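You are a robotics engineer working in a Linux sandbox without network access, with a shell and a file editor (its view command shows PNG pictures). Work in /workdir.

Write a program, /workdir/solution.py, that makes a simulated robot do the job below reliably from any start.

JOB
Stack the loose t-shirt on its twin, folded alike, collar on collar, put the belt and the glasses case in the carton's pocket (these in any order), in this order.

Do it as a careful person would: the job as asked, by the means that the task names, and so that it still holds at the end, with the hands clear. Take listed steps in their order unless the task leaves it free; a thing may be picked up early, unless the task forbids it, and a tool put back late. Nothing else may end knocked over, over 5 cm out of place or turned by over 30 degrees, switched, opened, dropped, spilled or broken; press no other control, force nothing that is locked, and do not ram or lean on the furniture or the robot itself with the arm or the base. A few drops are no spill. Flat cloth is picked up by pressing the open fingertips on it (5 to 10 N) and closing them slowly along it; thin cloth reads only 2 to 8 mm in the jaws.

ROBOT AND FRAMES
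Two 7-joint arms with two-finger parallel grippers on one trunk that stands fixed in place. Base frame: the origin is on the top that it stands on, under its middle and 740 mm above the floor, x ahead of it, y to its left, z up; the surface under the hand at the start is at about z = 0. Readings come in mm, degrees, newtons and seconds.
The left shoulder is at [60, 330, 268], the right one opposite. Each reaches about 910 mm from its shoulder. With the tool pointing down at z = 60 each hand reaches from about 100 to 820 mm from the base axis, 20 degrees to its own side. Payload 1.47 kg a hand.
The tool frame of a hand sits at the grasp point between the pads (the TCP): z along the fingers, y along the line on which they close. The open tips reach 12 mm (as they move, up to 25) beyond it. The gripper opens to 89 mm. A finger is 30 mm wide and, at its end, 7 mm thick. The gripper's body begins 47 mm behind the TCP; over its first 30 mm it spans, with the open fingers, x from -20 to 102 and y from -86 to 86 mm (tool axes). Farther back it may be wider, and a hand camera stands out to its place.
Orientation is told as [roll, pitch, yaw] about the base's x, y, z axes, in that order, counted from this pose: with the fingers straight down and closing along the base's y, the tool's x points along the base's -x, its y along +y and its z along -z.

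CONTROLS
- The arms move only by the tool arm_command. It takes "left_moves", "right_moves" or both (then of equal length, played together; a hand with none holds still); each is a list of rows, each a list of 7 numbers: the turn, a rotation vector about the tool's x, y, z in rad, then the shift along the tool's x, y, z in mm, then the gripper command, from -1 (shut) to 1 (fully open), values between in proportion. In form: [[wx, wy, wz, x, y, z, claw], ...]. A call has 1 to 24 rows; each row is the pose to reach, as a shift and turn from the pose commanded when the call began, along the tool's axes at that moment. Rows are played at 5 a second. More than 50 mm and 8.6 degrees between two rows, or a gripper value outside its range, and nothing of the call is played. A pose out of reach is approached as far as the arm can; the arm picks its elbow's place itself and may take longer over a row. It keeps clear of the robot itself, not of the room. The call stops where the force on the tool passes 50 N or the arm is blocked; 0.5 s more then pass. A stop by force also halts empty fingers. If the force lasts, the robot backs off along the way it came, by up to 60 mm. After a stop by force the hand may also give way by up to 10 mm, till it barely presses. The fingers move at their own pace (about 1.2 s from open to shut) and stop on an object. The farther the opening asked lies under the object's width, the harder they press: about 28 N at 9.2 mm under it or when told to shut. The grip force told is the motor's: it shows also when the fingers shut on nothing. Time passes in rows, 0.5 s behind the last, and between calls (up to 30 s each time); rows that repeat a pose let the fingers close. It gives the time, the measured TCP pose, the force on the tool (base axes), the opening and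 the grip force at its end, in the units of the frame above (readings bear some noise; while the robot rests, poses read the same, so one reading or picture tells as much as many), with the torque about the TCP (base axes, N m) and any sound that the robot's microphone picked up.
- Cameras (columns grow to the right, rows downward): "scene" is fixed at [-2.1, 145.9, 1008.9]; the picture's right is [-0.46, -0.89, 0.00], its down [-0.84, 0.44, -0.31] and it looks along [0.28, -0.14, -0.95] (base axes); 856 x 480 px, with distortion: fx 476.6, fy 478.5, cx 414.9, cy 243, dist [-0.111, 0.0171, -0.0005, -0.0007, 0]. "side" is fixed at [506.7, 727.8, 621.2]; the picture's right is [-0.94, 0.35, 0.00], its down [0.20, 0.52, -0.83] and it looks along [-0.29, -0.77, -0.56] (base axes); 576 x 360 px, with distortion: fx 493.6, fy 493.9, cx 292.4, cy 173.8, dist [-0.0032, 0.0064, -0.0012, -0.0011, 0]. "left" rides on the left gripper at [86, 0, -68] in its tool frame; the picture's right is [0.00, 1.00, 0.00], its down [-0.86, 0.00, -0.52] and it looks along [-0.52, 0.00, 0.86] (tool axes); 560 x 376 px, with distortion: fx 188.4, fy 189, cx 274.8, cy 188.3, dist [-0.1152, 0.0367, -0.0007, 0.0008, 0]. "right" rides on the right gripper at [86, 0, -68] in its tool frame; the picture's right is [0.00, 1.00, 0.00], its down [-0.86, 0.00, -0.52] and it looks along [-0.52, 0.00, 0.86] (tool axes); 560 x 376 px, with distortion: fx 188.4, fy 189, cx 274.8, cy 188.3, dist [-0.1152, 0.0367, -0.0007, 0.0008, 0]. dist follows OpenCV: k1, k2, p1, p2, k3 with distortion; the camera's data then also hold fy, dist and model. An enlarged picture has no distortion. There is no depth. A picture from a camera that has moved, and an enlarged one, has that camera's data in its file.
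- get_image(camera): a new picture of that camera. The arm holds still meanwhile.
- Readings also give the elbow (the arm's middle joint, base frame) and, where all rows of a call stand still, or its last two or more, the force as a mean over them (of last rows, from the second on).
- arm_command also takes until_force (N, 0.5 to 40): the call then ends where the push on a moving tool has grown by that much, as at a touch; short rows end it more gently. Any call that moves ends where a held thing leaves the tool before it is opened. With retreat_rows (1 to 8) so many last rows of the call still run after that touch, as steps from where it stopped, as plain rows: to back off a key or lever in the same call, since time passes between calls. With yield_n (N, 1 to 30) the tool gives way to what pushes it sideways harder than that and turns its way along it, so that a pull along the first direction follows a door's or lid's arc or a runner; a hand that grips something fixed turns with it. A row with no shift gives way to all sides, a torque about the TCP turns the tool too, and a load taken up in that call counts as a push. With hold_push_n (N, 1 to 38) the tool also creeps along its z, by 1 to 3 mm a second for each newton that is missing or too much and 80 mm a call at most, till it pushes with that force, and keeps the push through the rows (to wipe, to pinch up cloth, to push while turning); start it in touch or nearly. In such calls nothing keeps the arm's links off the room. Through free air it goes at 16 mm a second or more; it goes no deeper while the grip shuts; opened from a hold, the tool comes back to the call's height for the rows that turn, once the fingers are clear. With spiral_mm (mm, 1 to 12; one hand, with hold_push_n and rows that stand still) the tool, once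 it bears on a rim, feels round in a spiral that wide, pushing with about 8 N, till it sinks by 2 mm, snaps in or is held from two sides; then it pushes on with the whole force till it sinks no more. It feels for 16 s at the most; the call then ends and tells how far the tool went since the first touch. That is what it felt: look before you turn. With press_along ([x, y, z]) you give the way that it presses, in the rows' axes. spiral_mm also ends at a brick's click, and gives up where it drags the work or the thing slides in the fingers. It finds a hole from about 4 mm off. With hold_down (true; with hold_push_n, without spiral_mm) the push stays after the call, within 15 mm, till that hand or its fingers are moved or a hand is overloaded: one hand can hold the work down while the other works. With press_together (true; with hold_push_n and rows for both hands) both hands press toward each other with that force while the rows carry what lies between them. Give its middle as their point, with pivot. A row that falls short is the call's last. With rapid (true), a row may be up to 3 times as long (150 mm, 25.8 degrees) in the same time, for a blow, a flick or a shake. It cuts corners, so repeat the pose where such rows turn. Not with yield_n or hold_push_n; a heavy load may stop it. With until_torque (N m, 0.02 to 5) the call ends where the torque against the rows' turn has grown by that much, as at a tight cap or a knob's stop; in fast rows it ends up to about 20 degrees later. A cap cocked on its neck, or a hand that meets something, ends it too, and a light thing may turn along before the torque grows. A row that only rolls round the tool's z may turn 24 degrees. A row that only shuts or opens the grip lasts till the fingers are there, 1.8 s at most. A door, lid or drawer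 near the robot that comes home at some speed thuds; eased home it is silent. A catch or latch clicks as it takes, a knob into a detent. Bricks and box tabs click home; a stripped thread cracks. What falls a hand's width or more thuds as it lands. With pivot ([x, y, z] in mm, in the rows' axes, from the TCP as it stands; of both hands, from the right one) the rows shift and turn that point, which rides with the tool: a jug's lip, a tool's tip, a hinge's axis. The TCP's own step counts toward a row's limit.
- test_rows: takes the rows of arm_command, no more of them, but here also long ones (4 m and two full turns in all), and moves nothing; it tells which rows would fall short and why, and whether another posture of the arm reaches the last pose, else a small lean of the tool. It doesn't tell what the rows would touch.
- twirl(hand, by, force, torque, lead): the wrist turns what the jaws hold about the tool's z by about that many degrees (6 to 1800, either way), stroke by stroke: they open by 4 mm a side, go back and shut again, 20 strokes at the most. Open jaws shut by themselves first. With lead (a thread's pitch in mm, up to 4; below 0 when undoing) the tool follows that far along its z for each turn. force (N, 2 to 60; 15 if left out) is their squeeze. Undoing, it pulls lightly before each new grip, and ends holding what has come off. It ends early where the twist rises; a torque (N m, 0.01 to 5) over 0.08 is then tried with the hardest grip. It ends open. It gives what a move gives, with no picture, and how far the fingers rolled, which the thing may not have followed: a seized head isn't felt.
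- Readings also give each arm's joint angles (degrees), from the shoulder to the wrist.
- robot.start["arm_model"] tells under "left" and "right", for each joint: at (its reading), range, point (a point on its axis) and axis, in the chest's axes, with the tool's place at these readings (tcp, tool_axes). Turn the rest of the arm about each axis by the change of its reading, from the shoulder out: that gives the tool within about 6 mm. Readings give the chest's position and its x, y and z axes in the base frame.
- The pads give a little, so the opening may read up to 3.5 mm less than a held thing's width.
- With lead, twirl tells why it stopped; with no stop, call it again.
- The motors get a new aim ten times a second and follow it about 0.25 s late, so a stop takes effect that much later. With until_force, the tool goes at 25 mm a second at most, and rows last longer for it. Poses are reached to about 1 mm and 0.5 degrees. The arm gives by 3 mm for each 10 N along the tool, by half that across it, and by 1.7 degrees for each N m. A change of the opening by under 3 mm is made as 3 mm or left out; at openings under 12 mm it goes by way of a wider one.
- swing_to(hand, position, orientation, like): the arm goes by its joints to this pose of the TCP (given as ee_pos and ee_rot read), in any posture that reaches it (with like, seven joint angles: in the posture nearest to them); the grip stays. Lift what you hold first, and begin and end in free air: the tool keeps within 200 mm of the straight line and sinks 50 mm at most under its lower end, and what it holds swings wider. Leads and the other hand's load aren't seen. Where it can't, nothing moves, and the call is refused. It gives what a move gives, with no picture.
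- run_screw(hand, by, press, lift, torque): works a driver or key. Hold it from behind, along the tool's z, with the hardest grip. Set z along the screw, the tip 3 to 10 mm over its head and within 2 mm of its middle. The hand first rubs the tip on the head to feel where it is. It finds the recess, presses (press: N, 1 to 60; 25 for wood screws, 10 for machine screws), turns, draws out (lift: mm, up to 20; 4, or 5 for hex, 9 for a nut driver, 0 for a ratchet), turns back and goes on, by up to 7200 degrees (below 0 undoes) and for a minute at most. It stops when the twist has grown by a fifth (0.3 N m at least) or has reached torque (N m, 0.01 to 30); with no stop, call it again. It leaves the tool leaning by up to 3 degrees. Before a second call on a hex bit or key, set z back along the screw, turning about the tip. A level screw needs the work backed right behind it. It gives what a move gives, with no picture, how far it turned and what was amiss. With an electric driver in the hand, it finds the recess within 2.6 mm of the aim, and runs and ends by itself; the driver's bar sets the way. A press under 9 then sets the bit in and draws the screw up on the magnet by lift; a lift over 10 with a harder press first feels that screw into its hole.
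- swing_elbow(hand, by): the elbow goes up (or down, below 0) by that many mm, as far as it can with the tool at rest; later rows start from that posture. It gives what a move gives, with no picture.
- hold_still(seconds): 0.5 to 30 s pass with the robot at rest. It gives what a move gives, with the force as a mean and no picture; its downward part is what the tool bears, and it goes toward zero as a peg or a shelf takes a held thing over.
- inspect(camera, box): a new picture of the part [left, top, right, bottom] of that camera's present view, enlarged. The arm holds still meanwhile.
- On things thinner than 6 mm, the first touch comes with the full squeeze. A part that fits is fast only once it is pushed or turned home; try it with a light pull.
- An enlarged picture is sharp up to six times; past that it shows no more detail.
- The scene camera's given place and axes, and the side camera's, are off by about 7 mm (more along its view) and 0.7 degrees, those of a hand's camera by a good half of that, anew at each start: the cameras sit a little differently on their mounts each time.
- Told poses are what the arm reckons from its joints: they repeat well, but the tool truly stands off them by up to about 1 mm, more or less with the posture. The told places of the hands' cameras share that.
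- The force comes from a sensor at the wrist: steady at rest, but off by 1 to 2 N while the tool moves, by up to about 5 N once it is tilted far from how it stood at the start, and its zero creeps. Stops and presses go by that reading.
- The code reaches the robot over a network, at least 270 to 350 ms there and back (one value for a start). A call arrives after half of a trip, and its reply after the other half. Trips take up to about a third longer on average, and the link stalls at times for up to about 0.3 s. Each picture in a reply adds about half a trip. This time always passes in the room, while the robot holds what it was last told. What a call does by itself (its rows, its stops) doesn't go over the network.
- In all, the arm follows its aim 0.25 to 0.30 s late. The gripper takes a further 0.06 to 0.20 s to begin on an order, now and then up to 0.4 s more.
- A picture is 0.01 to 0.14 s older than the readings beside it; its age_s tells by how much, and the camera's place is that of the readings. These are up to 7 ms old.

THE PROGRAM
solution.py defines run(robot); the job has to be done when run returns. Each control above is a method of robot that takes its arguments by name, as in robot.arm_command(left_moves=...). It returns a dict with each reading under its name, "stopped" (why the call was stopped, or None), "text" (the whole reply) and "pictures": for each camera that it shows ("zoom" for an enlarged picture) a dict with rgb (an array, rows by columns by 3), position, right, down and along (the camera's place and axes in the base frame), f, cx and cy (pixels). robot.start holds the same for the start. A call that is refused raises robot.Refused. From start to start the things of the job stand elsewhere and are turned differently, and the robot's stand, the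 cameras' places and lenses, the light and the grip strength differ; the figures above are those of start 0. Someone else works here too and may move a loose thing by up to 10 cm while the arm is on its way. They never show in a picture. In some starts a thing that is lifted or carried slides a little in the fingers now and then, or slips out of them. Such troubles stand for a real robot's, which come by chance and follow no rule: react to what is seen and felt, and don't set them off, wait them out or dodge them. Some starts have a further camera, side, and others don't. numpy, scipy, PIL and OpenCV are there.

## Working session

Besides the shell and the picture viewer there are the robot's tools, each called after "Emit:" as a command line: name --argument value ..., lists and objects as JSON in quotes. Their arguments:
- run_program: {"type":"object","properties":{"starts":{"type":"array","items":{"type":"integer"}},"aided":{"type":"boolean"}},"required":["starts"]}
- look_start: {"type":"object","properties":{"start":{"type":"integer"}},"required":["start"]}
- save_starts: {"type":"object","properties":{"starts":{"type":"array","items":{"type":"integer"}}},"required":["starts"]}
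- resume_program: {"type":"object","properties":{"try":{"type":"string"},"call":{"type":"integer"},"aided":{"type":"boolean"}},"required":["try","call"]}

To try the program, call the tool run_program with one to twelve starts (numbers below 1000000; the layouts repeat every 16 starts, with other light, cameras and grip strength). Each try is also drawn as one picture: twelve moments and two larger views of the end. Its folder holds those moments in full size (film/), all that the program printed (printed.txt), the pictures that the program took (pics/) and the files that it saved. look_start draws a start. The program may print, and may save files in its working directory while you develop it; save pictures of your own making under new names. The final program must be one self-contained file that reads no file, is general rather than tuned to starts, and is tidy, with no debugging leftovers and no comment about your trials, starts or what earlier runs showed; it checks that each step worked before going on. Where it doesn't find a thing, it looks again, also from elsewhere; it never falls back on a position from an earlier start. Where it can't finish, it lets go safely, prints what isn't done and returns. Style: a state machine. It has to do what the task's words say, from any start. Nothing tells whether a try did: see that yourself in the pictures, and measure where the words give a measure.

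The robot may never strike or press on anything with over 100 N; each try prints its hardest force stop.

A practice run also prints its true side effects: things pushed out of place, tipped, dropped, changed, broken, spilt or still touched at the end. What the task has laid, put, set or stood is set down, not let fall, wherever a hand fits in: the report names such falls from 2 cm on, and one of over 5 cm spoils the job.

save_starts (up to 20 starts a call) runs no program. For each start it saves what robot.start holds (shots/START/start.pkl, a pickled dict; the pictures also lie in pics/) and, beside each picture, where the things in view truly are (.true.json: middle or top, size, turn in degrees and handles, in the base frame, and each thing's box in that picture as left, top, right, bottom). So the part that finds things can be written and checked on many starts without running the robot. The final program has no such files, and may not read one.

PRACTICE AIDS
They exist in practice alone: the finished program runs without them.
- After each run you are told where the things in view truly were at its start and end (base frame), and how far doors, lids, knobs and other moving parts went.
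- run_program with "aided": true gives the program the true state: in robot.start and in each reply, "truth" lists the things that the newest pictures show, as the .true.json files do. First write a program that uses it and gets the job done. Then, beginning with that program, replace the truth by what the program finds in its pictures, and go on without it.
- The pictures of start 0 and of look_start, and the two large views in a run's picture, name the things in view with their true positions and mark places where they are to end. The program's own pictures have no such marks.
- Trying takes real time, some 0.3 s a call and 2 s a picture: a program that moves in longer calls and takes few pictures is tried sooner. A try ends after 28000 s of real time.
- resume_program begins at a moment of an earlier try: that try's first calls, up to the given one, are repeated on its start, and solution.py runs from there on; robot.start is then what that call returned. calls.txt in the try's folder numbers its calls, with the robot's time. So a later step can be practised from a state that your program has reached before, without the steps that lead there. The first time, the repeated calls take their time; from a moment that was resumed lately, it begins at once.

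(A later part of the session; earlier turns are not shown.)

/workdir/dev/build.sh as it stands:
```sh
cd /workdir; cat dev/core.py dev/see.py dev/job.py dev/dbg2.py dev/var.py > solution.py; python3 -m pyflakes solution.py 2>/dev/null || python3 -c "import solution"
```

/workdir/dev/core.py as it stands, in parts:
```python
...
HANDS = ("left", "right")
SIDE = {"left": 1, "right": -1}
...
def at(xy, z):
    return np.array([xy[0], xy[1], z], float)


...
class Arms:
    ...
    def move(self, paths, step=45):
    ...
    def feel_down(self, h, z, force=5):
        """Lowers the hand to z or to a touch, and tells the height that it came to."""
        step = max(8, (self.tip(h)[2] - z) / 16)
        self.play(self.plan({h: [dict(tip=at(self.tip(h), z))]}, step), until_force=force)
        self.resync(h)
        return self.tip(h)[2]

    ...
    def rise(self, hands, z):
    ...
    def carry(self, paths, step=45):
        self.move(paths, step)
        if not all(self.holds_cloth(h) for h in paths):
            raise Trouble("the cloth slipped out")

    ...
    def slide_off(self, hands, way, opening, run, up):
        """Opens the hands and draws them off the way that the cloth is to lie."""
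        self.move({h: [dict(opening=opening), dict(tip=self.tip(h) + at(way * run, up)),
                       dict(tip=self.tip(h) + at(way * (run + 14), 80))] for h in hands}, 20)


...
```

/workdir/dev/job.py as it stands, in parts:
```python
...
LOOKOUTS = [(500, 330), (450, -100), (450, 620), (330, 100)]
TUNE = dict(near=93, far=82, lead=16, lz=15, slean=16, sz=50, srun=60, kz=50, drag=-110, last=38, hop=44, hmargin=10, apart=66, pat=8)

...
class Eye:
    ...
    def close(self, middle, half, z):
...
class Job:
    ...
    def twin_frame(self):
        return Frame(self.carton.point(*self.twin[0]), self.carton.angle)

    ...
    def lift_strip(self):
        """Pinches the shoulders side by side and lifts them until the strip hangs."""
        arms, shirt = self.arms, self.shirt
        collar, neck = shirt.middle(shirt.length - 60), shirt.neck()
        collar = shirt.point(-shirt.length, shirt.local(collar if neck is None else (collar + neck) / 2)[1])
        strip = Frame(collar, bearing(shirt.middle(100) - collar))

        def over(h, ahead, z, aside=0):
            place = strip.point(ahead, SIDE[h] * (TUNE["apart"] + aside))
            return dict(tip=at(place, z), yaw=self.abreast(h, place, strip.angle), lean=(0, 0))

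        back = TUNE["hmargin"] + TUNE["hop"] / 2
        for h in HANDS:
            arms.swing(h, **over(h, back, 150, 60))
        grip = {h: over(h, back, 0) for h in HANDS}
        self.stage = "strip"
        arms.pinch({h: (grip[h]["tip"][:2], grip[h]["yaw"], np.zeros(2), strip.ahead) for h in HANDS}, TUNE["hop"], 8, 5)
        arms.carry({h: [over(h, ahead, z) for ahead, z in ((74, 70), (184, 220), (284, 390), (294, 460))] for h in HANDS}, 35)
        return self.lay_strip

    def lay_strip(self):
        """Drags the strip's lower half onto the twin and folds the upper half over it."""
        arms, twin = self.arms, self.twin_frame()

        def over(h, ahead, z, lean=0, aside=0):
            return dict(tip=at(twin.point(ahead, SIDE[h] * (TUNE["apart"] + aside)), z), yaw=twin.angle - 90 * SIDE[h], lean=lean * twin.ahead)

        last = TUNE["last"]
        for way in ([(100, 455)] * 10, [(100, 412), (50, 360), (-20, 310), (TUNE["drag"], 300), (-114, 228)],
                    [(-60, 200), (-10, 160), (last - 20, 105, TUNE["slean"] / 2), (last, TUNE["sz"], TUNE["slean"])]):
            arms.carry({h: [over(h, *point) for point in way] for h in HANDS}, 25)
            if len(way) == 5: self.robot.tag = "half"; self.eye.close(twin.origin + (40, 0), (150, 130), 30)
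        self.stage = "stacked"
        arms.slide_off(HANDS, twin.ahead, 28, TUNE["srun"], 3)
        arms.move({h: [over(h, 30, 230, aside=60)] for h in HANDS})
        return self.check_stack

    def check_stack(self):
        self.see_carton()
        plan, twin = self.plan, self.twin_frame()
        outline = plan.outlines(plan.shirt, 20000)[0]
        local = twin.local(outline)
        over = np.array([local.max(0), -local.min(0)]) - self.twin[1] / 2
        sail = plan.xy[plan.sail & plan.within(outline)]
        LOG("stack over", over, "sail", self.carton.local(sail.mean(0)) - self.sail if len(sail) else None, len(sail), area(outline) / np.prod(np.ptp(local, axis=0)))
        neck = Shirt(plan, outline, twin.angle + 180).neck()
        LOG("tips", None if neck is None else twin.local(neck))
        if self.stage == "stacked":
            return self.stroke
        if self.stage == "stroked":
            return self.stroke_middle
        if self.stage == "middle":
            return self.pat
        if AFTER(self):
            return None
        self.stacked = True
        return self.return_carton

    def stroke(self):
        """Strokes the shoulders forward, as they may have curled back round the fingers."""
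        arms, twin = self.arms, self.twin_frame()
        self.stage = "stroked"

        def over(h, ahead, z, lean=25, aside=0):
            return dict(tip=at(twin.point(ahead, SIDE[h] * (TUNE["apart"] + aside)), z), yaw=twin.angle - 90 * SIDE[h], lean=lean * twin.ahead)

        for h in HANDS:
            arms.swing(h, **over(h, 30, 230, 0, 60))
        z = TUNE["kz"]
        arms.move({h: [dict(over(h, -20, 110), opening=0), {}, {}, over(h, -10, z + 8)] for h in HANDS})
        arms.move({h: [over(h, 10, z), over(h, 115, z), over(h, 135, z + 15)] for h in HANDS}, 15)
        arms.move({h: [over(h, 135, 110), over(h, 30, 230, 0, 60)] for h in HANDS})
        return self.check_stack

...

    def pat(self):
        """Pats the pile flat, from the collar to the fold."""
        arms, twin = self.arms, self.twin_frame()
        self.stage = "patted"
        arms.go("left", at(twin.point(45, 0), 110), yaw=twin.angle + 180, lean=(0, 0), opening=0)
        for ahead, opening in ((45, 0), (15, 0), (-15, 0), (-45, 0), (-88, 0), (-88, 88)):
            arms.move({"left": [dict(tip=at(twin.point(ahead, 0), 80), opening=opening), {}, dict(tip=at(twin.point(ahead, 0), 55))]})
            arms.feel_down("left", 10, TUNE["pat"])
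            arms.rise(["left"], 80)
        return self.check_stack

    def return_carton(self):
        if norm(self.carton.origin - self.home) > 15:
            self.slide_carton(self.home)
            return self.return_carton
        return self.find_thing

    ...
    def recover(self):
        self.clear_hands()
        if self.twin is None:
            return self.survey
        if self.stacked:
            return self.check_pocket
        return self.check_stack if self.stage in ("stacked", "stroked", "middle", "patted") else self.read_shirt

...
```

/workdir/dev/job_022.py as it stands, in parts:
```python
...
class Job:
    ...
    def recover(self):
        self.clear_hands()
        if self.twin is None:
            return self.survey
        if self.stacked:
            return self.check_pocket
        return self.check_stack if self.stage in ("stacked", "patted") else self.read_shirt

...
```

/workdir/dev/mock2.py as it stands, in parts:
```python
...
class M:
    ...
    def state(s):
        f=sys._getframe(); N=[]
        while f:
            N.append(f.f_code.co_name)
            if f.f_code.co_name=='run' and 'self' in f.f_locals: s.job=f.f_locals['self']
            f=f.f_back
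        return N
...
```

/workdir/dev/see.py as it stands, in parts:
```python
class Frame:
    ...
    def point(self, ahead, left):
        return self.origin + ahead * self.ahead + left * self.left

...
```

View /workdir/v/a.png

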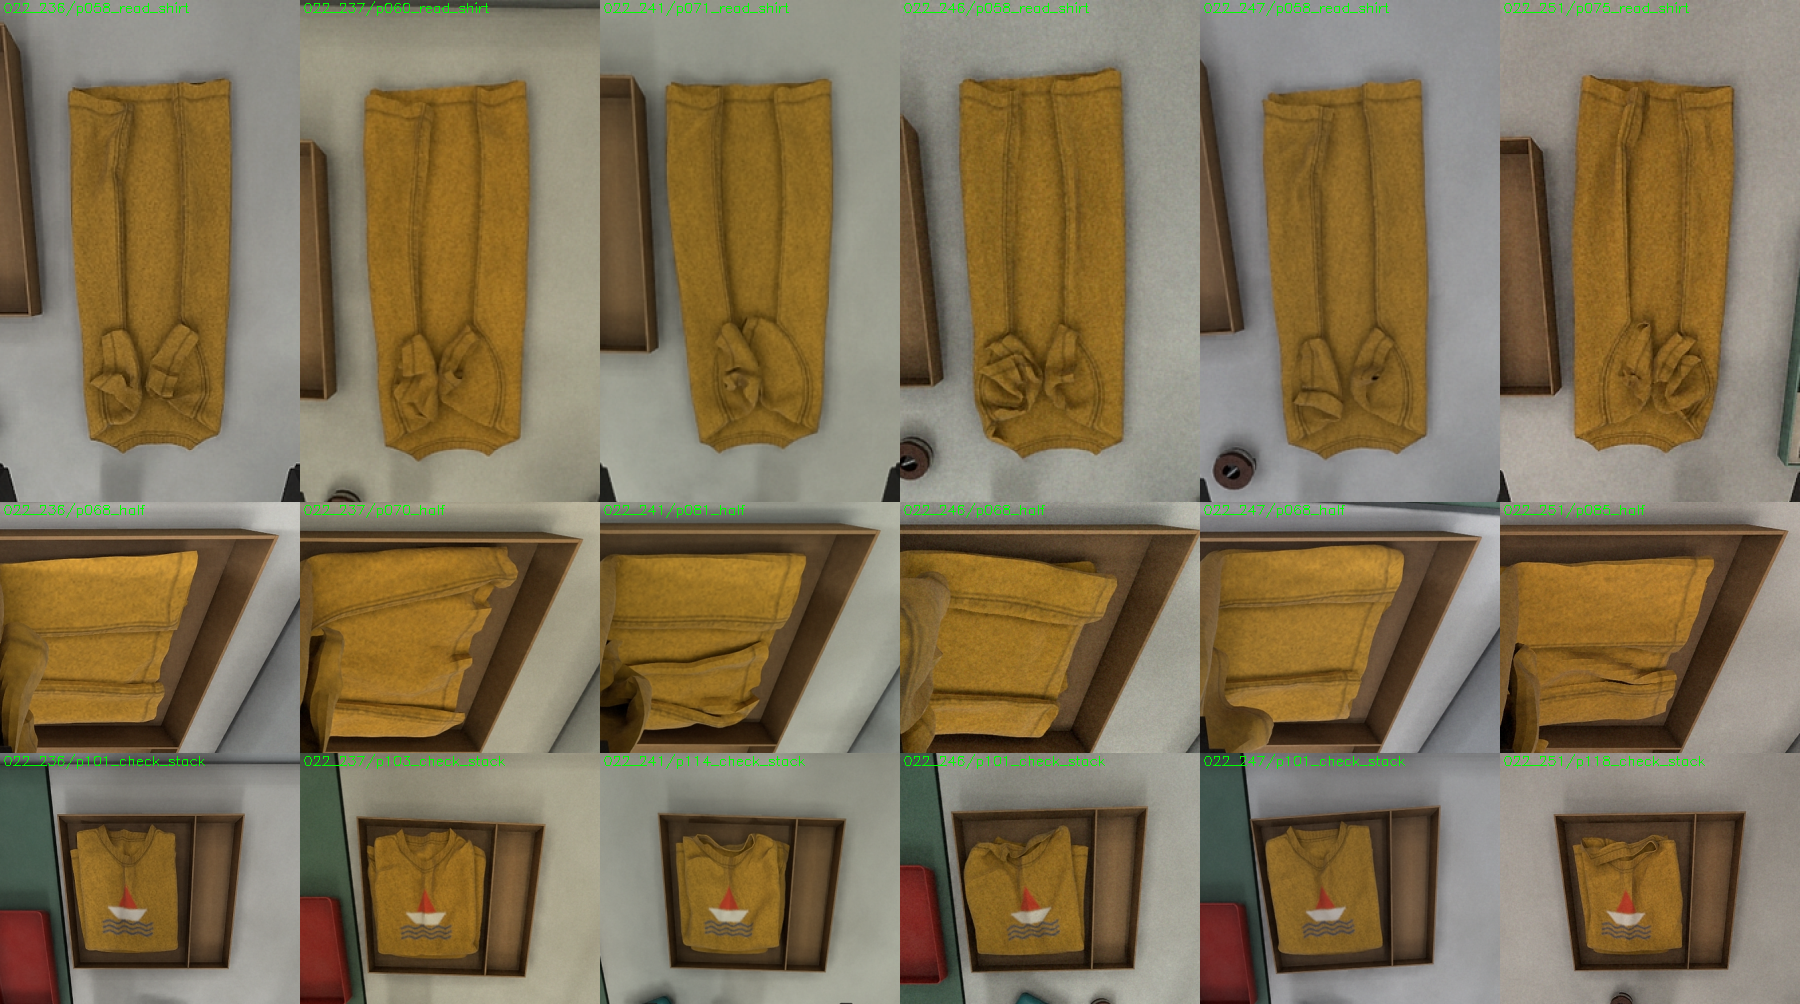

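View /workdir/v/h.png

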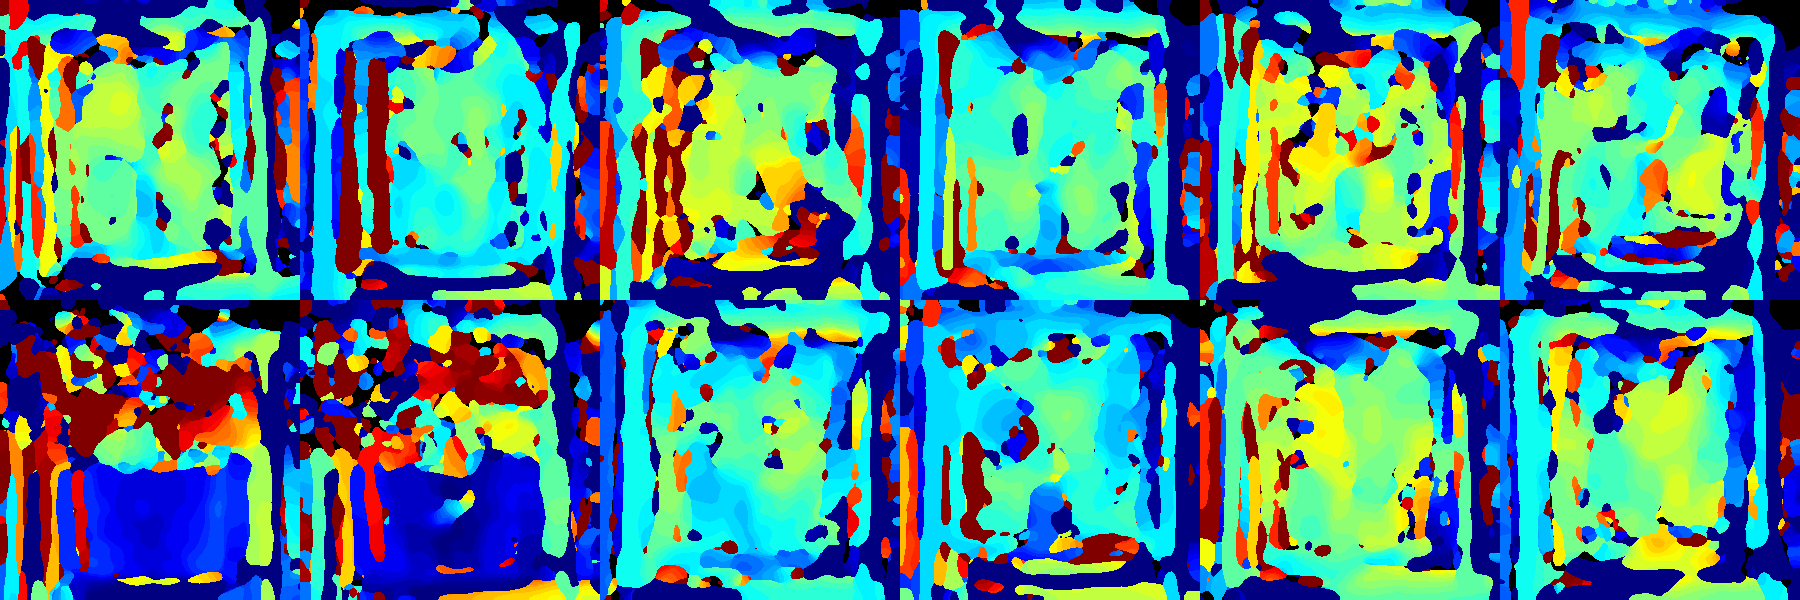

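```bash
cd /workdir; cp dev/job.py dev/job_023.py; python3 - <<'E'
s=open('dev/job.py').read()
s=s.replace("TUNE = dict(near=93, far=82, lead=16, lz=15, slean=16, sz=50, srun=60, kz=50, drag=-110, last=38, hop=44,","TUNE = dict(near=93, far=82, lead=16, lz=15, slean=14, sz=52, srun=60, sup=3, kz=60, drag=-114, last=24, hop=56,")
a=s.index("        last = TUNE[\"last\"]"); b=s.index("    def check_stack")
s=s[:a]+'''        last = TUNE["last"]
        for way in ([(96, 445)] * 10, [(96, 400), (46, 348), (-24, 298), (TUNE["drag"], 288), (-118, 216)],
                    [(-66, 188), (-20, 150), (last - 20, 102, TUNE["slean"] / 2), (last, TUNE["sz"], TUNE["slean"])]):
            arms.carry({h: [over(h, *point) for point in way] for h in HANDS}, 25)
            if len(way) == 5: self.robot.tag = "half"; self.eye.close(twin.origin + (40, 0), (150, 130), 30)
        self.stage = "stacked"
        arms.slide_off(HANDS, twin.ahead, 30, TUNE["srun"], TUNE["sup"])
        self.robot.tag = "curl"; self.eye.close(twin.origin + (60, 0), (90, 90), 50)
        return self.stroke

    def over_pile(self, h, ahead, z, lean=0, aside=0):
        twin = self.twin_frame()
        return dict(tip=at(twin.point(ahead, SIDE[h] * (TUNE["apart"] + aside)), z), yaw=twin.angle - 90 * SIDE[h], lean=lean * twin.ahead)

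    def stroke(self):
        """Turns the collar forward if it has curled back round the fingers, passing just above the cloth that lies flat."""
        arms, over, z = self.arms, self.over_pile, TUNE["kz"]
        arms.move({h: [dict(over(h, -5, 110, 10), opening=0), {}, over(h, 0, z, 10)] for h in HANDS})
        arms.move({h: [over(h, 85, z, 14), over(h, 115, z + 15, 14)] for h in HANDS}, 15)
        arms.move({h: [over(h, 115, 120), over(h, 30, 230, 0, 60)] for h in HANDS})
        return self.check_stack

'''+s[b:]
a=s.index("    def stroke(self):\n        \"\"\"Strokes the shoulders"); b=s.index("    def return_carton")
s=s[:a]+'''    def pat(self):
        """Pats the pile flat, from the collar to the fold."""
        arms, twin = self.arms, self.twin_frame()
        self.stage = "patted"
        for ahead, opening in ((40, 0), (10, 0), (-20, 0), (-50, 0), (-90, 0), (-90, 88), (30, 88)):
            over = dict(tip=at(twin.point(ahead, 0), 85 - opening / 8), yaw=twin.angle + 180, lean=(0, 0), opening=opening)
            arms.move({"left": [over] + [{}] * 4 * (abs(opening - arms.state["left"][6]) > 10)})
            arms.feel_down("left", 10, TUNE["pat"])
            arms.rise(["left"], 85)
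        return self.check_stack

'''+s[b:]
s=s.replace('''        if self.stage == "stacked":
            return self.stroke
        if self.stage == "stroked":
            return self.stroke_middle
        if self.stage == "middle":
            return self.pat
''','''        if self.stage == "stacked":
            return self.pat
''')
s=s.replace('''if self.stage in ("stacked", "stroked", "middle", "patted")''','''if self.stage in ("stacked", "patted")''')
s=s.replace('''        arms, twin = self.arms, self.twin_frame()

        def over(h, ahead, z, lean=0, aside=0):
            return dict(tip=at(twin.point(ahead, SIDE[h] * (TUNE["apart"] + aside)), z), yaw=twin.angle - 90 * SIDE[h], lean=lean * twin.ahead)

        last =''','''        arms, over, twin = self.arms, self.over_pile, self.twin_frame()
        last =''')
s=s.replace("((74, 70), (184, 220), (284, 390), (294, 460))","((80, 70), (186, 215), (284, 380), (294, 450))")
open('dev/job.py','w').write(s)
E
cat > dev/var.py <<'E'
STARTS=[272,273,274,275,276,277,278,279,280,284,285,286]
def VARIANT(n):
    v=STARTS.index(n) if n in STARTS else 0
    return dict([dict(),dict(srun=40,sup=14)][v//2%2],kz=[58,62][v%2],stop=1)
E
sh dev/build.sh; python3 dev/mock2.py 256 2>&1 | head -3; sed -n '/def lift_strip/,/def return_carton/p' dev/job.py
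```

```text
EXC TypeError("can't multiply sequence by non-int of type 'numpy.bool'")
survey calibrate find_room read_shirt spread read_shirt flatten read_shirt fold_first_side read_shirt fold_second_side read_shirt fetch_carton lift_strip lay_strip stroke check_stack pat 121
room 850.0 -469.0 68.0 -197.0 1 -57.0 bias [-0.2, -0.3, 0.0] [0.5, 41.8] [220.0, 182.9]
    def lift_strip(self):
        """Pinches the shoulders side by side and lifts them until the strip hangs."""
        arms, shirt = self.arms, self.shirt
        collar, neck = shirt.middle(shirt.length - 60), shirt.neck()
        collar = shirt.point(-shirt.length, shirt.local(collar if neck is None else (collar + neck) / 2)[1])
        strip = Frame(collar, bearing(shirt.middle(100) - collar))

        def over(h, ahead, z, aside=0):
            place = strip.point(ahead, SIDE[h] * (TUNE["apart"] + aside))
            return dict(tip=at(place, z), yaw=self.abreast(h, place, strip.angle), lean=(0, 0))

        back = TUNE["hmargin"] + TUNE["hop"] / 2
        for h in HANDS:
            arms.swing(h, **over(h, back, 150, 60))
        grip = {h: over(h, back, 0) for h in HANDS}
        self.stage = "strip"
        arms.pinch({h: (grip[h]["tip"][:2], grip[h]["yaw"], np.zeros(2), strip.ahead) for h in HANDS}, TUNE["hop"], 8, 5)
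        arms.carry({h: [over(h, ahead, z) for ahead, z in ((80, 70), (186, 215), (284, 380), (294, 450))] for h in HANDS}, 35)
        return self.lay_strip

    def lay_strip(self):
        """Drags the strip's lower half onto the twin and folds the upper half over it."""
        arms, over, twin = self.arms, self.over_pile, self.twin_frame()
        last = TUNE["last"]
        for way in ([(96, 445)] * 10, [(96, 400), (46, 348), (-24, 298), (TUNE["drag"], 288), (-118, 216)],
                    [(-66, 188), (-20, 150), (last - 20, 102, TUNE["slean"] / 2), (last, TUNE["sz"], TUNE["slean"])]):
            arms.carry({h: [over(h, *point) for point in way] for h in HANDS}, 25)
            if len(way) == 5: self.robot.tag = "half"; self.eye.close(twin.origin + (40, 0), (150, 130), 30)
        self.stage = "stacked"
        arms.slide_off(HANDS, twin.ahead, 30, TUNE["srun"], TUNE["sup"])
        self.robot.tag = "curl"; self.eye.close(twin.origin + (60, 0), (90, 90), 50)
        return self.stroke

    def over_pile(self, h, ahead, z, lean=0, aside=0):
        twin = self.twin_frame()
        return dict(tip=at(twin.point(ahead, SIDE[h] * (TUNE["apart"] + aside)), z), yaw=twin.angle - 90 * SIDE[h], lean=lean * twin.ahead)

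    def stroke(self):
        """Turns the collar forward if it has curled back round the fingers, passing just above the cloth that lies flat."""
        arms, over, z = self.arms, self.over_pile, TUNE["kz"]
        arms.move({h: [dict(over(h, -5, 110, 10), opening=0), {}, over(h, 0, z, 10)] for h in HANDS})
        arms.move({h: [over(h, 85, z, 14), over(h, 115, z + 15, 14)] for h in HANDS}, 15)
        arms.move({h: [over(h, 115, 120), over(h, 30, 230, 0, 60)] for h in HANDS})
        return self.check_stack

    def check_stack(self):
        self.see_carton()
        plan, twin = self.plan, self.twin_frame()
        outline = plan.outlines(plan.shirt, 20000)[0]
        local = twin.local(outline)
        over = np.array([local.max(0), -local.min(0)]) - self.twin[1] / 2
        sail = plan.xy[plan.sail & plan.within(outline)]
        LOG("stack over", over, "sail", self.carton.local(sail.mean(0)) - self.sail if len(sail) else None, len(sail), area(outline) / np.prod(np.ptp(local, axis=0)))
        neck = Shirt(plan, outline, twin.angle + 180).neck()
        LOG("tips", None if neck is None else twin.local(neck))
        if self.stage == "stacked":
            return self.pat
        if AFTER(self):
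            return None
        self.stacked = True
        return self.return_carton

    def pat(self):
        """Pats the pile flat, from the collar to the fold."""
        arms, twin = self.arms, self.twin_frame()
        self.stage = "patted"
        for ahead, opening in ((40, 0), (10, 0), (-20, 0), (-50, 0), (-90, 0), (-90, 88), (30, 88)):
            over = dict(tip=at(twin.point(ahead, 0), 85 - opening / 8), yaw=twin.angle + 180, lean=(0, 0), opening=opening)
            arms.move({"left": [over] + [{}] * 4 * (abs(opening - arms.state["left"][6]) > 10)})
            arms.feel_down("left", 10, TUNE["pat"])
            arms.rise(["left"], 85)
        return self.check_stack

    def return_carton(self):
```

```bash
cd /workdir; sed -i 's/\[over\] + \[{}\] \* 4 \* (abs(opening - arms.state\["left"\]\[6\]) > 10)/[over, {}, {}]/' dev/job.py; sh dev/build.sh; python3 dev/mock2.py 256 2>&1 | head -3
```

```text
/workdir/dev/mock2.py:52: RuntimeWarning: invalid value encountered in cast
  def poly(P,z,col): cv2.fillPoly(im,[(S.project(c,[S.at(p,z) for p in P])*16).astype(np.int32)],col,shift=4)
survey calibrate find_room read_shirt spread read_shirt flatten read_shirt fold_first_side read_shirt fold_second_side read_shirt fetch_carton lift_strip lay_strip stroke check_stack pat check_stack 139
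```

Emit:
run_program --starts '[272,273,274,275,276,277,278,279,280,284,285,286]' --aided true

```text
start 272: the program ran to its end; ended at 270 s after 106 calls; force stops 0; side effects: none; picture: runs/024_start272/film.png
truly, at the start (base frame, mm): yellow t-shirt middle [536.0, -81.0, 30.0], its own corners (two of the hem, then the upper outer ends) [[505.0, -103.0, 7.0], [533.0, -100.0, 1.0], [609.0, -153.0, 1.0], [488.0, 11.0, 1.0]], the middle of its top edge [573.0, -47.0, 1.0], 21% lying open; belt middle [129.0, 42.0, 13.0], turned -114.0 degrees; carton's pocket top [446.0, 108.0, 4.0], turned -88.0 degrees; glasses case middle [225.0, 121.0, 18.0], turned 17.0 degrees; returns carton middle [441.0, 227.0, 23.0], turned -88.0 degrees; folded yellow t-shirt middle [437.0, 269.0, 14.0], turned -88.0 degrees; scrap tray middle [378.0, 517.0, 20.0], turned -90.0 degrees
truly, at the end (base frame, mm): yellow t-shirt middle [433.0, 273.0, 37.0], its own corners (two of the hem, then the upper outer ends) [[527.0, 317.0, 33.0], [522.0, 275.0, 32.0], [467.0, 253.0, 40.0], [479.0, 316.0, 36.0]], the middle of its top edge [544.0, 272.0, 27.0], 27% lying open; belt middle [129.0, 42.0, 13.0], turned -114.0 degrees; carton's pocket top [449.0, 108.0, 4.0], turned -88.0 degrees; glasses case middle [225.0, 121.0, 18.0], turned 17.0 degrees; returns carton middle [445.0, 226.0, 23.0], turned -88.0 degrees; folded yellow t-shirt middle [442.0, 269.0, 14.0], turned -89.0 degrees; little bottle middle [324.0, -497.0, 39.0], turned -45.0 degrees; little bottle middle [456.0, -501.0, 39.0], turned -120.0 degrees; soap middle [390.0, -525.0, 28.0], turned -82.0 degrees; nail brush middle [324.0, -565.0, 35.0], turned -96.0 degrees; little bottle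 middle [456.0, -565.0, 39.0], turned -95.0 degrees; soap middle [390.0, -605.0, 28.0], turned -96.0 degrees; little bottle middle [456.0, -629.0, 39.0], turned -70.0 degrees; gift box middle [338.0, -565.0, 17.0], turned 0.0 degrees; scrap tray middle [378.0, 517.0, 20.0], turned -90.0 degrees

start 273: the program ran to its end; ended at 286 s after 118 calls; force stops 0; side effects: ret carton was pushed out of place; picture: runs/024_start273/film.png
truly, at the start (base frame, mm): yellow t-shirt middle [431.0, 84.0, 30.0], its own corners (two of the hem, then the upper outer ends) [[404.0, 58.0, 8.0], [431.0, 65.0, 1.0], [514.0, 22.0, 1.0], [372.0, 169.0, 1.0]], the middle of its top edge [463.0, 123.0, 1.0], 22% lying open; belt middle [192.0, 356.0, 13.0], turned -164.0 degrees; carton's pocket top [463.0, 307.0, 4.0], turned -92.0 degrees; glasses case middle [210.0, 522.0, 18.0], turned 22.0 degrees; little bottle middle [456.0, -301.0, 39.0], turned -120.0 degrees; little bottle middle [324.0, -297.0, 39.0], turned -45.0 degrees; soap middle [390.0, -325.0, 28.0], turned -82.0 degrees
truly, at the end (base frame, mm): yellow t-shirt middle [471.0, 322.0, 37.0], its own corners (two of the hem, then the upper outer ends) [[566.0, 379.0, 33.0], [550.0, 309.0, 38.0], [500.0, 255.0, 41.0], [513.0, 362.0, 31.0]], the middle of its top edge [585.0, 315.0, 24.0], 28% lying open; belt middle [192.0, 356.0, 13.0], turned -164.0 degrees; carton's pocket top [466.0, 157.0, 4.0], turned -92.0 degrees; glasses case middle [210.0, 522.0, 18.0], turned 22.0 degrees; returns carton middle [469.0, 276.0, 23.0], turned -92.0 degrees; folded yellow t-shirt middle [469.0, 319.0, 14.0], turned -92.0 degrees; little bottle middle [456.0, -429.0, 39.0], turned -70.0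 degrees; soap middle [390.0, -405.0, 28.0], turned -96.0 degrees; nail brush middle [324.0, -365.0, 35.0], turned -96.0 degrees; little bottle middle [456.0, -365.0, 39.0], turned -95.0 degrees; soap middle [390.0, -325.0, 28.0], turned -82.0 degrees; little bottle middle [324.0, -297.0, 39.0], turned -45.0 degrees; little bottle middle [456.0, -301.0, 39.0], turned -120.0 degrees; gift box middle [338.0, -365.0, 17.0], turned 0.0 degrees; pink towel middle [338.0, -646.0, 4.0], its own corners [[188.0, -502.0, 3.0], [196.0, -780.0, 7.0], [487.0, -793.0, 3.0], [487.0, -497.0, 3.0]], 97% lying open

start 274: the program ran to its end; ended at 269 s after 107 calls; force stops 0; side effects: none; picture: runs/024_start274/film.png
truly, at the start (base frame, mm): yellow t-shirt middle [463.0, -113.0, 30.0], its own corners (two of the hem, then the upper outer ends) [[428.0, -127.0, 7.0], [455.0, -131.0, 1.0], [516.0, -202.0, 1.0], [440.0, -12.0, 1.0]], the middle of its top edge [507.0, -90.0, 1.0], 21% lying open; belt middle [243.0, 125.0, 13.0], turned -174.0 degrees; carton's pocket top [433.0, 116.0, 4.0], turned -90.0 degrees; glasses case middle [176.0, 239.0, 18.0], turned 157.0 degrees; folded yellow t-shirt middle [430.0, 278.0, 14.0], turned -91.0 degrees; returns carton middle [433.0, 235.0, 23.0], turned -90.0 degrees
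truly, at the end (base frame, mm): yellow t-shirt middle [431.0, 281.0, 37.0], its own corners (two of the hem, then the upper outer ends) [[521.0, 314.0, 35.0], [522.0, 263.0, 36.0], [485.0, 248.0, 37.0], [468.0, 335.0, 38.0]], the middle of its top edge [541.0, 281.0, 26.0], 27% lying open; belt middle [243.0, 125.0, 13.0], turned -174.0 degrees; carton's pocket top [433.0, 116.0, 4.0], turned -90.0 degrees; glasses case middle [176.0, 239.0, 18.0], turned 157.0 degrees; returns carton middle [433.0, 235.0, 23.0], turned -90.0 degrees; folded yellow t-shirt middle [432.0, 278.0, 14.0], turned -91.0 degrees; little bottle middle [324.0, -497.0, 39.0], turned -45.0 degrees; little bottle middle [456.0, -501.0, 39.0], turned -120.0 degrees; soap middle [390.0, -525.0, 28.0], turned -82.0 degrees; nail brush middle [324.0, -565.0, 35.0], turned -96.0 degrees; little bottle middle [456.0, -565.0, 39.0], turned -95.0 degrees; soap middle [390.0, -605.0, 28.0], turned -96.0 degrees; little bottle middle [456.0, -629.0, 39.0], turned -70.0 degrees; gift box middle [338.0, -565.0, 17.0], turned 0.0 degrees; scrap tray middle [378.0, 517.0, 20.0], turned -90.0 degrees

start 275: the program ran to its end; ended at 268 s after 108 calls; force stops 0; side effects: none; picture: runs/024_start275/film.png
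truly, at the start (base frame, mm): yellow t-shirt middle [456.0, -105.0, 30.0], its own corners (two of the hem, then the upper outer ends) [[419.0, -113.0, 7.0], [446.0, -121.0, 1.0], [495.0, -200.0, 1.0], [448.0, -1.0, 1.0]], the middle of its top edge [503.0, -88.0, 1.0], 21% lying open; belt middle [217.0, 68.0, 13.0], turned 11.0 degrees; carton's pocket top [457.0, 115.0, 4.0], turned -91.0 degrees; glasses case middle [80.0, 150.0, 18.0], turned -31.0 degrees; folded yellow t-shirt middle [458.0, 277.0, 14.0], turned -92.0 degrees; returns carton middle [460.0, 234.0, 23.0], turned -91.0 degrees; scrap tray middle [328.0, 517.0, 20.0], turned -90.0 degrees
truly, at the end (base frame, mm): yellow t-shirt middle [452.0, 278.0, 36.0], its own corners (two of the hem, then the upper outer ends) [[540.0, 312.0, 33.0], [501.0, 159.0, 40.0], [500.0, 264.0, 34.0], [508.0, 325.0, 33.0]], the middle of its top edge [563.0, 270.0, 26.0], 30% lying open; belt middle [217.0, 68.0, 13.0], turned 11.0 degrees; carton's pocket top [457.0, 115.0, 4.0], turned -91.0 degrees; glasses case middle [80.0, 150.0, 18.0], turned -31.0 degrees; returns carton middle [460.0, 234.0, 23.0], turned -91.0 degrees; folded yellow t-shirt middle [459.0, 277.0, 14.0], turned -92.0 degrees; little bottle middle [406.0, -501.0, 39.0], turned -120.0 degrees; soap middle [340.0, -525.0, 28.0], turned -82.0 degrees; little bottle middle [406.0, -565.0, 39.0], turned -95.0 degrees; little bottle middle [274.0, -497.0, 39.0], turned -45.0 degrees; nail brush middle [274.0, -565.0, 35.0], turned -96.0 degrees; soap middle [340.0, -605.0, 28.0], turned -96.0 degrees; little bottle middle [406.0, -629.0, 39.0], turned -70.0 degrees; gift box middle [288.0, -565.0, 17.0], turned 0.0 degrees

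start 276: the program ran to its end; ended at 270 s after 106 calls; force stops 0; side effects: none; picture: runs/024_start276/film.png
truly, at the start (base frame, mm): yellow t-shirt middle [518.0, -103.0, 30.0], its own corners (two of the hem, then the upper outer ends) [[482.0, -115.0, 8.0], [510.0, -120.0, 1.0], [567.0, -193.0, 1.0], [500.0, 0.0, 1.0]], the middle of its top edge [563.0, -81.0, 2.0], 21% lying open; belt middle [139.0, 177.0, 13.0], turned -34.0 degrees; carton's pocket top [453.0, 116.0, 4.0], turned -92.0 degrees; glasses case middle [231.0, 173.0, 18.0], turned 179.0 degrees; folded yellow t-shirt middle [456.0, 278.0, 14.0], turned -92.0 degrees; returns carton middle [457.0, 235.0, 23.0], turned -92.0 degrees; scrap tray middle [378.0, 517.0, 20.0], turned -90.0 degrees
truly, at the end (base frame, mm): yellow t-shirt middle [453.0, 285.0, 37.0], its own corners (two of the hem, then the upper outer ends) [[541.0, 307.0, 34.0], [537.0, 267.0, 35.0], [501.0, 255.0, 36.0], [499.0, 339.0, 34.0]], the middle of its top edge [567.0, 278.0, 26.0], 27% lying open; belt middle [139.0, 177.0, 13.0], turned -34.0 degrees; carton's pocket top [453.0, 116.0, 4.0], turned -92.0 degrees; glasses case middle [231.0, 173.0, 18.0], turned 179.0 degrees; returns carton middle [457.0, 235.0, 23.0], turned -92.0 degrees; folded yellow t-shirt middle [457.0, 278.0, 14.0], turned -92.0 degrees; little bottle middle [324.0, -497.0, 39.0], turned -45.0 degrees; little bottle middle [456.0, -501.0, 39.0], turned -120.0 degrees; soap middle [390.0, -525.0, 28.0], turned -82.0 degrees; nail brush middle [324.0, -565.0, 35.0], turned -96.0 degrees; little bottle middle [456.0, -565.0, 39.0], turned -95.0 degrees; soap middle [390.0, -605.0, 28.0], turned -96.0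 degrees; little bottle middle [456.0, -629.0, 39.0], turned -70.0 degrees; gift box middle [338.0, -565.0, 17.0], turned 0.0 degrees; scrap tray middle [378.0, 517.0, 20.0], turned -90.0 degrees

start 277: the program ran to its end; ended at 270 s after 106 calls; force stops 0; side effects: none; picture: runs/024_start277/film.png
truly, at the start (base frame, mm): yellow t-shirt middle [488.0, -113.0, 30.0], its own corners (two of the hem, then the upper outer ends) [[454.0, -129.0, 7.0], [481.0, -131.0, 1.0], [545.0, -199.0, 1.0], [461.0, -13.0, 1.0]], the middle of its top edge [531.0, -88.0, 1.0], 21% lying open; belt middle [227.0, 73.0, 13.0], turned -96.0 degrees; carton's pocket top [431.0, 110.0, 4.0], turned -92.0 degrees; glasses case middle [173.0, 235.0, 18.0], turned 42.0 degrees; folded yellow t-shirt middle [435.0, 272.0, 14.0], turned -93.0 degrees; returns carton middle [436.0, 229.0, 23.0], turned -92.0 degrees; scrap tray middle [378.0, 517.0, 20.0], turned -90.0 degrees; blue roller middle [398.0, 654.0, 40.0], turned -90.0 degrees; blue roller middle [398.0, 706.0, 40.0], turned -90.0 degrees
truly, at the end (base frame, mm): yellow t-shirt middle [433.0, 267.0, 36.0], its own corners (two of the hem, then the upper outer ends) [[521.0, 278.0, 35.0], [511.0, 152.0, 34.0], [466.0, 235.0, 35.0], [472.0, 320.0, 35.0]], the middle of its top edge [546.0, 269.0, 26.0], 28% lying open; belt middle [227.0, 73.0, 13.0], turned -96.0 degrees; carton's pocket top [431.0, 110.0, 4.0], turned -92.0 degrees; glasses case middle [173.0, 235.0, 18.0], turned 42.0 degrees; returns carton middle [436.0, 229.0, 23.0], turned -92.0 degrees; folded yellow t-shirt middle [435.0, 272.0, 14.0], turned -93.0 degrees; little bottle middle [324.0, -497.0, 39.0],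 turned -45.0 degrees; little bottle middle [456.0, -501.0, 39.0], turned -120.0 degrees; soap middle [390.0, -525.0, 28.0], turned -82.0 degrees; nail brush middle [324.0, -565.0, 35.0], turned -96.0 degrees; little bottle middle [456.0, -565.0, 39.0], turned -95.0 degrees; soap middle [390.0, -605.0, 28.0], turned -96.0 degrees; little bottle middle [456.0, -629.0, 39.0], turned -70.0 degrees; gift box middle [338.0, -565.0, 17.0], turned 0.0 degrees; scrap tray middle [378.0, 517.0, 20.0], turned -90.0 degrees

start 278: the program ran to its end; ended at 262 s after 106 calls; force stops 0; side effects: none; picture: runs/024_start278/film.png
truly, at the start (base frame, mm): yellow t-shirt middle [490.0, -109.0, 30.0], its own corners (two of the hem, then the upper outer ends) [[452.0, -110.0, 8.0], [476.0, -123.0, 1.0], [510.0, -210.0, 1.0], [502.0, -6.0, 1.0]], the middle of its top edge [539.0, -101.0, 1.0], 21% lying open; belt middle [187.0, 109.0, 13.0], turned -90.0 degrees; carton's pocket top [436.0, 104.0, 4.0], turned -89.0 degrees; glasses case middle [186.0, 244.0, 18.0], turned -31.0 degrees; folded yellow t-shirt middle [431.0, 266.0, 14.0], turned -90.0 degrees; returns carton middle [434.0, 223.0, 23.0], turned -89.0 degrees; scrap tray middle [378.0, 517.0, 20.0], turned -90.0 degrees
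truly, at the end (base frame, mm): yellow t-shirt middle [429.0, 270.0, 36.0], its own corners (two of the hem, then the upper outer ends) [[512.0, 296.0, 34.0], [518.0, 222.0, 37.0], [476.0, 229.0, 35.0], [465.0, 311.0, 36.0]], the middle of its top edge [544.0, 271.0, 26.0], 28% lying open; belt middle [187.0, 109.0, 13.0], turned -90.0 degrees; carton's pocket top [436.0, 104.0, 4.0], turned -89.0 degrees; glasses case middle [186.0, 244.0, 18.0], turned -31.0 degrees; returns carton middle [434.0, 223.0, 23.0], turned -89.0 degrees; folded yellow t-shirt middle [432.0, 266.0, 14.0], turned -89.0 degrees; little bottle middle [324.0, -497.0, 39.0], turned -45.0 degrees; little bottle middle [456.0, -501.0, 39.0], turned -120.0 degrees; soap middle [390.0, -525.0, 28.0], turned -82.0 degrees; nail brush middle [324.0, -565.0, 35.0], turned -96.0 degrees; little bottle middle [456.0, -565.0, 39.0], turned -95.0 degrees; soap middle [390.0, -605.0, 28.0], turned -96.0 degrees; little bottle middle [456.0, -629.0, 39.0], turned -70.0 degrees; gift box middle [338.0, -565.0, 17.0], turned 0.0 degrees

start 279: the program ran to its end; ended at 271 s after 108 calls; force stops 0; side effects: none; picture: runs/024_start279/film.png
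truly, at the start (base frame, mm): yellow t-shirt middle [506.0, -122.0, 30.0], its own corners (two of the hem, then the upper outer ends) [[470.0, -133.0, 8.0], [496.0, -139.0, 1.0], [550.0, -216.0, 1.0], [494.0, -19.0, 1.0]], the middle of its top edge [552.0, -104.0, 1.0], 22% lying open; belt middle [176.0, 89.0, 13.0], turned 110.0 degrees; carton's pocket top [507.0, 114.0, 4.0], turned -86.0 degrees; glasses case middle [225.0, 294.0, 18.0], turned 164.0 degrees; folded yellow t-shirt middle [494.0, 275.0, 14.0], turned -87.0 degrees; returns carton middle [500.0, 233.0, 23.0], turned -86.0 degrees; scrap tray middle [378.0, 517.0, 20.0], turned -90.0 degrees
truly, at the end (base frame, mm): yellow t-shirt middle [488.0, 277.0, 36.0], its own corners (two of the hem, then the upper outer ends) [[580.0, 301.0, 47.0], [579.0, 243.0, 33.0], [525.0, 250.0, 37.0], [539.0, 319.0, 37.0]], the middle of its top edge [595.0, 288.0, 33.0], 28% lying open; belt middle [176.0, 89.0, 13.0], turned 110.0 degrees; carton's pocket top [507.0, 114.0, 4.0], turned -86.0 degrees; glasses case middle [225.0, 294.0, 18.0], turned 164.0 degrees; returns carton middle [500.0, 233.0, 23.0], turned -86.0 degrees; folded yellow t-shirt middle [495.0, 275.0, 14.0], turned -87.0 degrees; little bottle middle [324.0, -497.0, 39.0], turned -45.0 degrees; little bottle middle [456.0, -501.0, 39.0], turned -120.0 degrees; soap middle [390.0, -525.0, 28.0], turned -82.0 degrees; nail brush middle [324.0, -565.0, 35.0], turned -96.0 degrees; little bottle middle [456.0, -565.0, 39.0], turned -95.0 degrees; soap middle [390.0, -605.0, 28.0], turned -96.0 degrees; little bottle middle [456.0, -629.0, 39.0], turned -70.0 degrees; gift box middle [338.0, -565.0, 17.0], turned 0.0 degrees

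start 280: the program ran to its end; ended at 300 s after 119 calls; force stops 0; side effects: ret carton was pushed out of place; picture: runs/024_start280/film.png
truly, at the start (base frame, mm): yellow t-shirt middle [521.0, 205.0, 30.0], its own corners (two of the hem, then the upper outer ends) [[494.0, 179.0, 8.0], [521.0, 186.0, 1.0], [604.0, 144.0, 1.0], [461.0, 290.0, 1.0]], the middle of its top edge [553.0, 244.0, 1.0], 21% lying open; belt middle [141.0, 600.0, 13.0], turned 0.0 degrees; carton's pocket top [424.0, 409.0, 4.0], turned -91.0 degrees; glasses case middle [180.0, 440.0, 18.0], turned -99.0 degrees; little bottle middle [324.0, -197.0, 39.0], turned -45.0 degrees; little bottle middle [456.0, -201.0, 39.0], turned -120.0 degrees; soap middle [390.0, -225.0, 28.0], turned -82.0 degrees
truly, at the end (base frame, mm): yellow t-shirt middle [425.0, 348.0, 36.0], its own corners (two of the hem, then the upper outer ends) [[516.0, 360.0, 31.0], [506.0, 333.0, 40.0], [477.0, 298.0, 34.0], [469.0, 401.0, 34.0]], the middle of its top edge [536.0, 353.0, 26.0], 27% lying open; belt middle [141.0, 600.0, 13.0], turned 0.0 degrees; carton's pocket top [424.0, 189.0, 4.0], turned -91.0 degrees; glasses case middle [180.0, 440.0, 18.0], turned -99.0 degrees; returns carton middle [426.0, 308.0, 23.0], turned -91.0 degrees; folded yellow t-shirt middle [426.0, 351.0, 14.0], turned -92.0 degrees; little bottle middle [456.0, -329.0, 39.0], turned -70.0 degrees; pink towel middle [338.0, -546.0, 4.0], its own corners [[188.0, -402.0, 3.0], [196.0, -680.0, 7.0], [487.0, -693.0, 3.0], [487.0, -397.0, 3.0]], 97% lying open; soap middle [390.0, -305.0, 28.0], turned -96.0 degrees; nail brush middle [324.0, -265.0, 35.0], turned -96.0 degrees; little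 bottle middle [456.0, -265.0, 39.0], turned -95.0 degrees; soap middle [390.0, -225.0, 28.0], turned -82.0 degrees; gift box middle [338.0, -265.0, 17.0], turned 0.0 degrees; little bottle middle [324.0, -197.0, 39.0], turned -45.0 degrees; little bottle middle [456.0, -201.0, 39.0], turned -120.0 degrees

start 284: the program ran to its end; ended at 267 s after 106 calls; force stops 0; side effects: none; picture: runs/024_start284/film.png
truly, at the start (base frame, mm): yellow t-shirt middle [532.0, -78.0, 30.0], its own corners (two of the hem, then the upper outer ends) [[502.0, -101.0, 8.0], [529.0, -97.0, 1.0], [607.0, -149.0, 1.0], [482.0, 13.0, 1.0]], the middle of its top edge [568.0, -44.0, 1.0], 21% lying open; belt middle [89.0, 180.0, 13.0], turned -5.0 degrees; carton's pocket top [514.0, 114.0, 4.0], turned -90.0 degrees; glasses case middle [231.0, 212.0, 18.0], turned 170.0 degrees; folded yellow t-shirt middle [511.0, 276.0, 14.0], turned -90.0 degrees; returns carton middle [514.0, 233.0, 23.0], turned -90.0 degrees; scrap tray middle [378.0, 517.0, 20.0], turned -90.0 degrees
truly, at the end (base frame, mm): yellow t-shirt middle [502.0, 275.0, 37.0], its own corners (two of the hem, then the upper outer ends) [[597.0, 297.0, 34.0], [592.0, 237.0, 34.0], [560.0, 237.0, 42.0], [541.0, 335.0, 35.0]], the middle of its top edge [614.0, 279.0, 27.0], 27% lying open; belt middle [89.0, 180.0, 13.0], turned -5.0 degrees; carton's pocket top [514.0, 114.0, 4.0], turned -90.0 degrees; glasses case middle [231.0, 212.0, 18.0], turned 170.0 degrees; returns carton middle [514.0, 233.0, 23.0], turned -90.0 degrees; folded yellow t-shirt middle [512.0, 276.0, 14.0], turned -90.0 degrees; little bottle middle [324.0, -497.0, 39.0], turned -45.0 degrees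; little bottle middle [456.0, -501.0, 39.0], turned -120.0 degrees; soap middle [390.0, -525.0, 28.0], turned -82.0 degrees; nail brush middle [324.0, -565.0, 35.0], turned -96.0 degrees; little bottle middle [456.0, -565.0, 39.0], turned -95.0 degrees; soap middle [390.0, -605.0, 28.0], turned -96.0 degrees; little bottle middle [456.0, -629.0, 39.0], turned -70.0 degrees; gift box middle [338.0, -565.0, 17.0], turned 0.0 degrees

start 285: the program ran to its end; ended at 267 s after 108 calls; force stops 0; side effects: none; picture: runs/024_start285/film.png
truly, at the start (base frame, mm): yellow t-shirt middle [459.0, -116.0, 30.0], its own corners (two of the hem, then the upper outer ends) [[425.0, -133.0, 8.0], [452.0, -135.0, 1.0], [519.0, -200.0, 1.0], [426.0, -17.0, 1.0]], the middle of its top edge [500.0, -89.0, 1.0], 21% lying open; belt middle [101.0, 72.0, 13.0], turned -163.0 degrees; carton's pocket top [421.0, 106.0, 4.0], turned -92.0 degrees; glasses case middle [88.0, 187.0, 18.0], turned -106.0 degrees; folded yellow t-shirt middle [424.0, 268.0, 14.0], turned -93.0 degrees; returns carton middle [425.0, 225.0, 23.0], turned -92.0 degrees; scrap tray middle [328.0, 517.0, 20.0], turned -90.0 degrees
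truly, at the end (base frame, mm): yellow t-shirt middle [420.0, 268.0, 37.0], its own corners (two of the hem, then the upper outer ends) [[514.0, 292.0, 34.0], [496.0, 171.0, 39.0], [462.0, 251.0, 31.0], [442.0, 320.0, 37.0]], the middle of its top edge [529.0, 267.0, 26.0], 29% lying open; belt middle [101.0, 72.0, 13.0], turned -163.0 degrees; carton's pocket top [421.0, 106.0, 4.0], turned -92.0 degrees; glasses case middle [88.0, 187.0, 18.0], turned -106.0 degrees; returns carton middle [425.0, 225.0, 23.0], turned -92.0 degrees; folded yellow t-shirt middle [425.0, 268.0, 14.0], turned -93.0 degrees; little bottle middle [406.0, -501.0, 39.0], turned -120.0 degrees; soap middle [340.0, -525.0, 28.0], turned -82.0 degrees; little bottle middle [406.0, -565.0, 39.0], turned -95.0 degrees; little bottle middle [274.0, -497.0, 39.0], turned -45.0 degrees; nail brush middle [274.0, -565.0, 35.0], turned -96.0 degrees; soap middle [340.0, -605.0, 28.0], turned -96.0 degrees; little bottle middle [406.0, -629.0, 39.0], turned -70.0 degrees; gift box middle [288.0, -565.0, 17.0], turned 0.0 degrees

start 286: the program ran to its end; ended at 305 s after 118 calls; force stops 0; side effects: ret carton was pushed out of place; picture: runs/024_start286/film.png
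truly, at the start (base frame, mm): yellow t-shirt middle [467.0, -47.0, 30.0], its own corners (two of the hem, then the upper outer ends) [[431.0, -60.0, 7.0], [459.0, -65.0, 1.0], [516.0, -138.0, 1.0], [449.0, 55.0, 1.0]], the middle of its top edge [512.0, -26.0, 1.0], 22% lying open; belt middle [172.0, 134.0, 13.0], turned -139.0 degrees; carton's pocket top [503.0, 161.0, 4.0], turned -86.0 degrees; glasses case middle [257.0, 268.0, 18.0], turned -42.0 degrees; folded yellow t-shirt middle [489.0, 322.0, 14.0], turned -86.0 degrees; scrap tray middle [378.0, 567.0, 20.0], turned -90.0 degrees; returns carton middle [495.0, 279.0, 23.0], turned -86.0 degrees; blue roller middle [398.0, 704.0, 40.0], turned -90.0 degrees
truly, at the end (base frame, mm): yellow t-shirt middle [495.0, 265.0, 37.0], its own corners (two of the hem, then the upper outer ends) [[582.0, 291.0, 35.0], [582.0, 188.0, 37.0], [525.0, 208.0, 43.0], [551.0, 304.0, 34.0]], the middle of its top edge [608.0, 286.0, 18.0], 29% lying open; belt middle [172.0, 134.0, 13.0], turned -139.0 degrees; carton's pocket top [504.0, 109.0, 4.0], turned -86.0 degrees; glasses case middle [257.0, 268.0, 18.0], turned -42.0 degrees; returns carton middle [495.0, 228.0, 23.0], turned -86.0 degrees; folded yellow t-shirt middle [490.0, 271.0, 14.0], turned -86.0 degrees; little bottle middle [324.0, -447.0, 39.0], turned -45.0 degrees; soap middle [390.0, -475.0, 28.0], turned -82.0 degrees; nail brush middle [324.0, -515.0, 35.0], turned -96.0 degrees; little bottle middle [456.0, -451.0, 39.0], turned -120.0 degrees; little bottle middle [456.0, -515.0, 39.0], turned -95.0 degrees; soap middle [390.0, -555.0, 28.0], turned -96.0 degrees; little bottle middle [456.0, -579.0, 39.0], turned -70.0 degrees; gift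 box middle [338.0, -515.0, 17.0], turned 0.0 degrees
```

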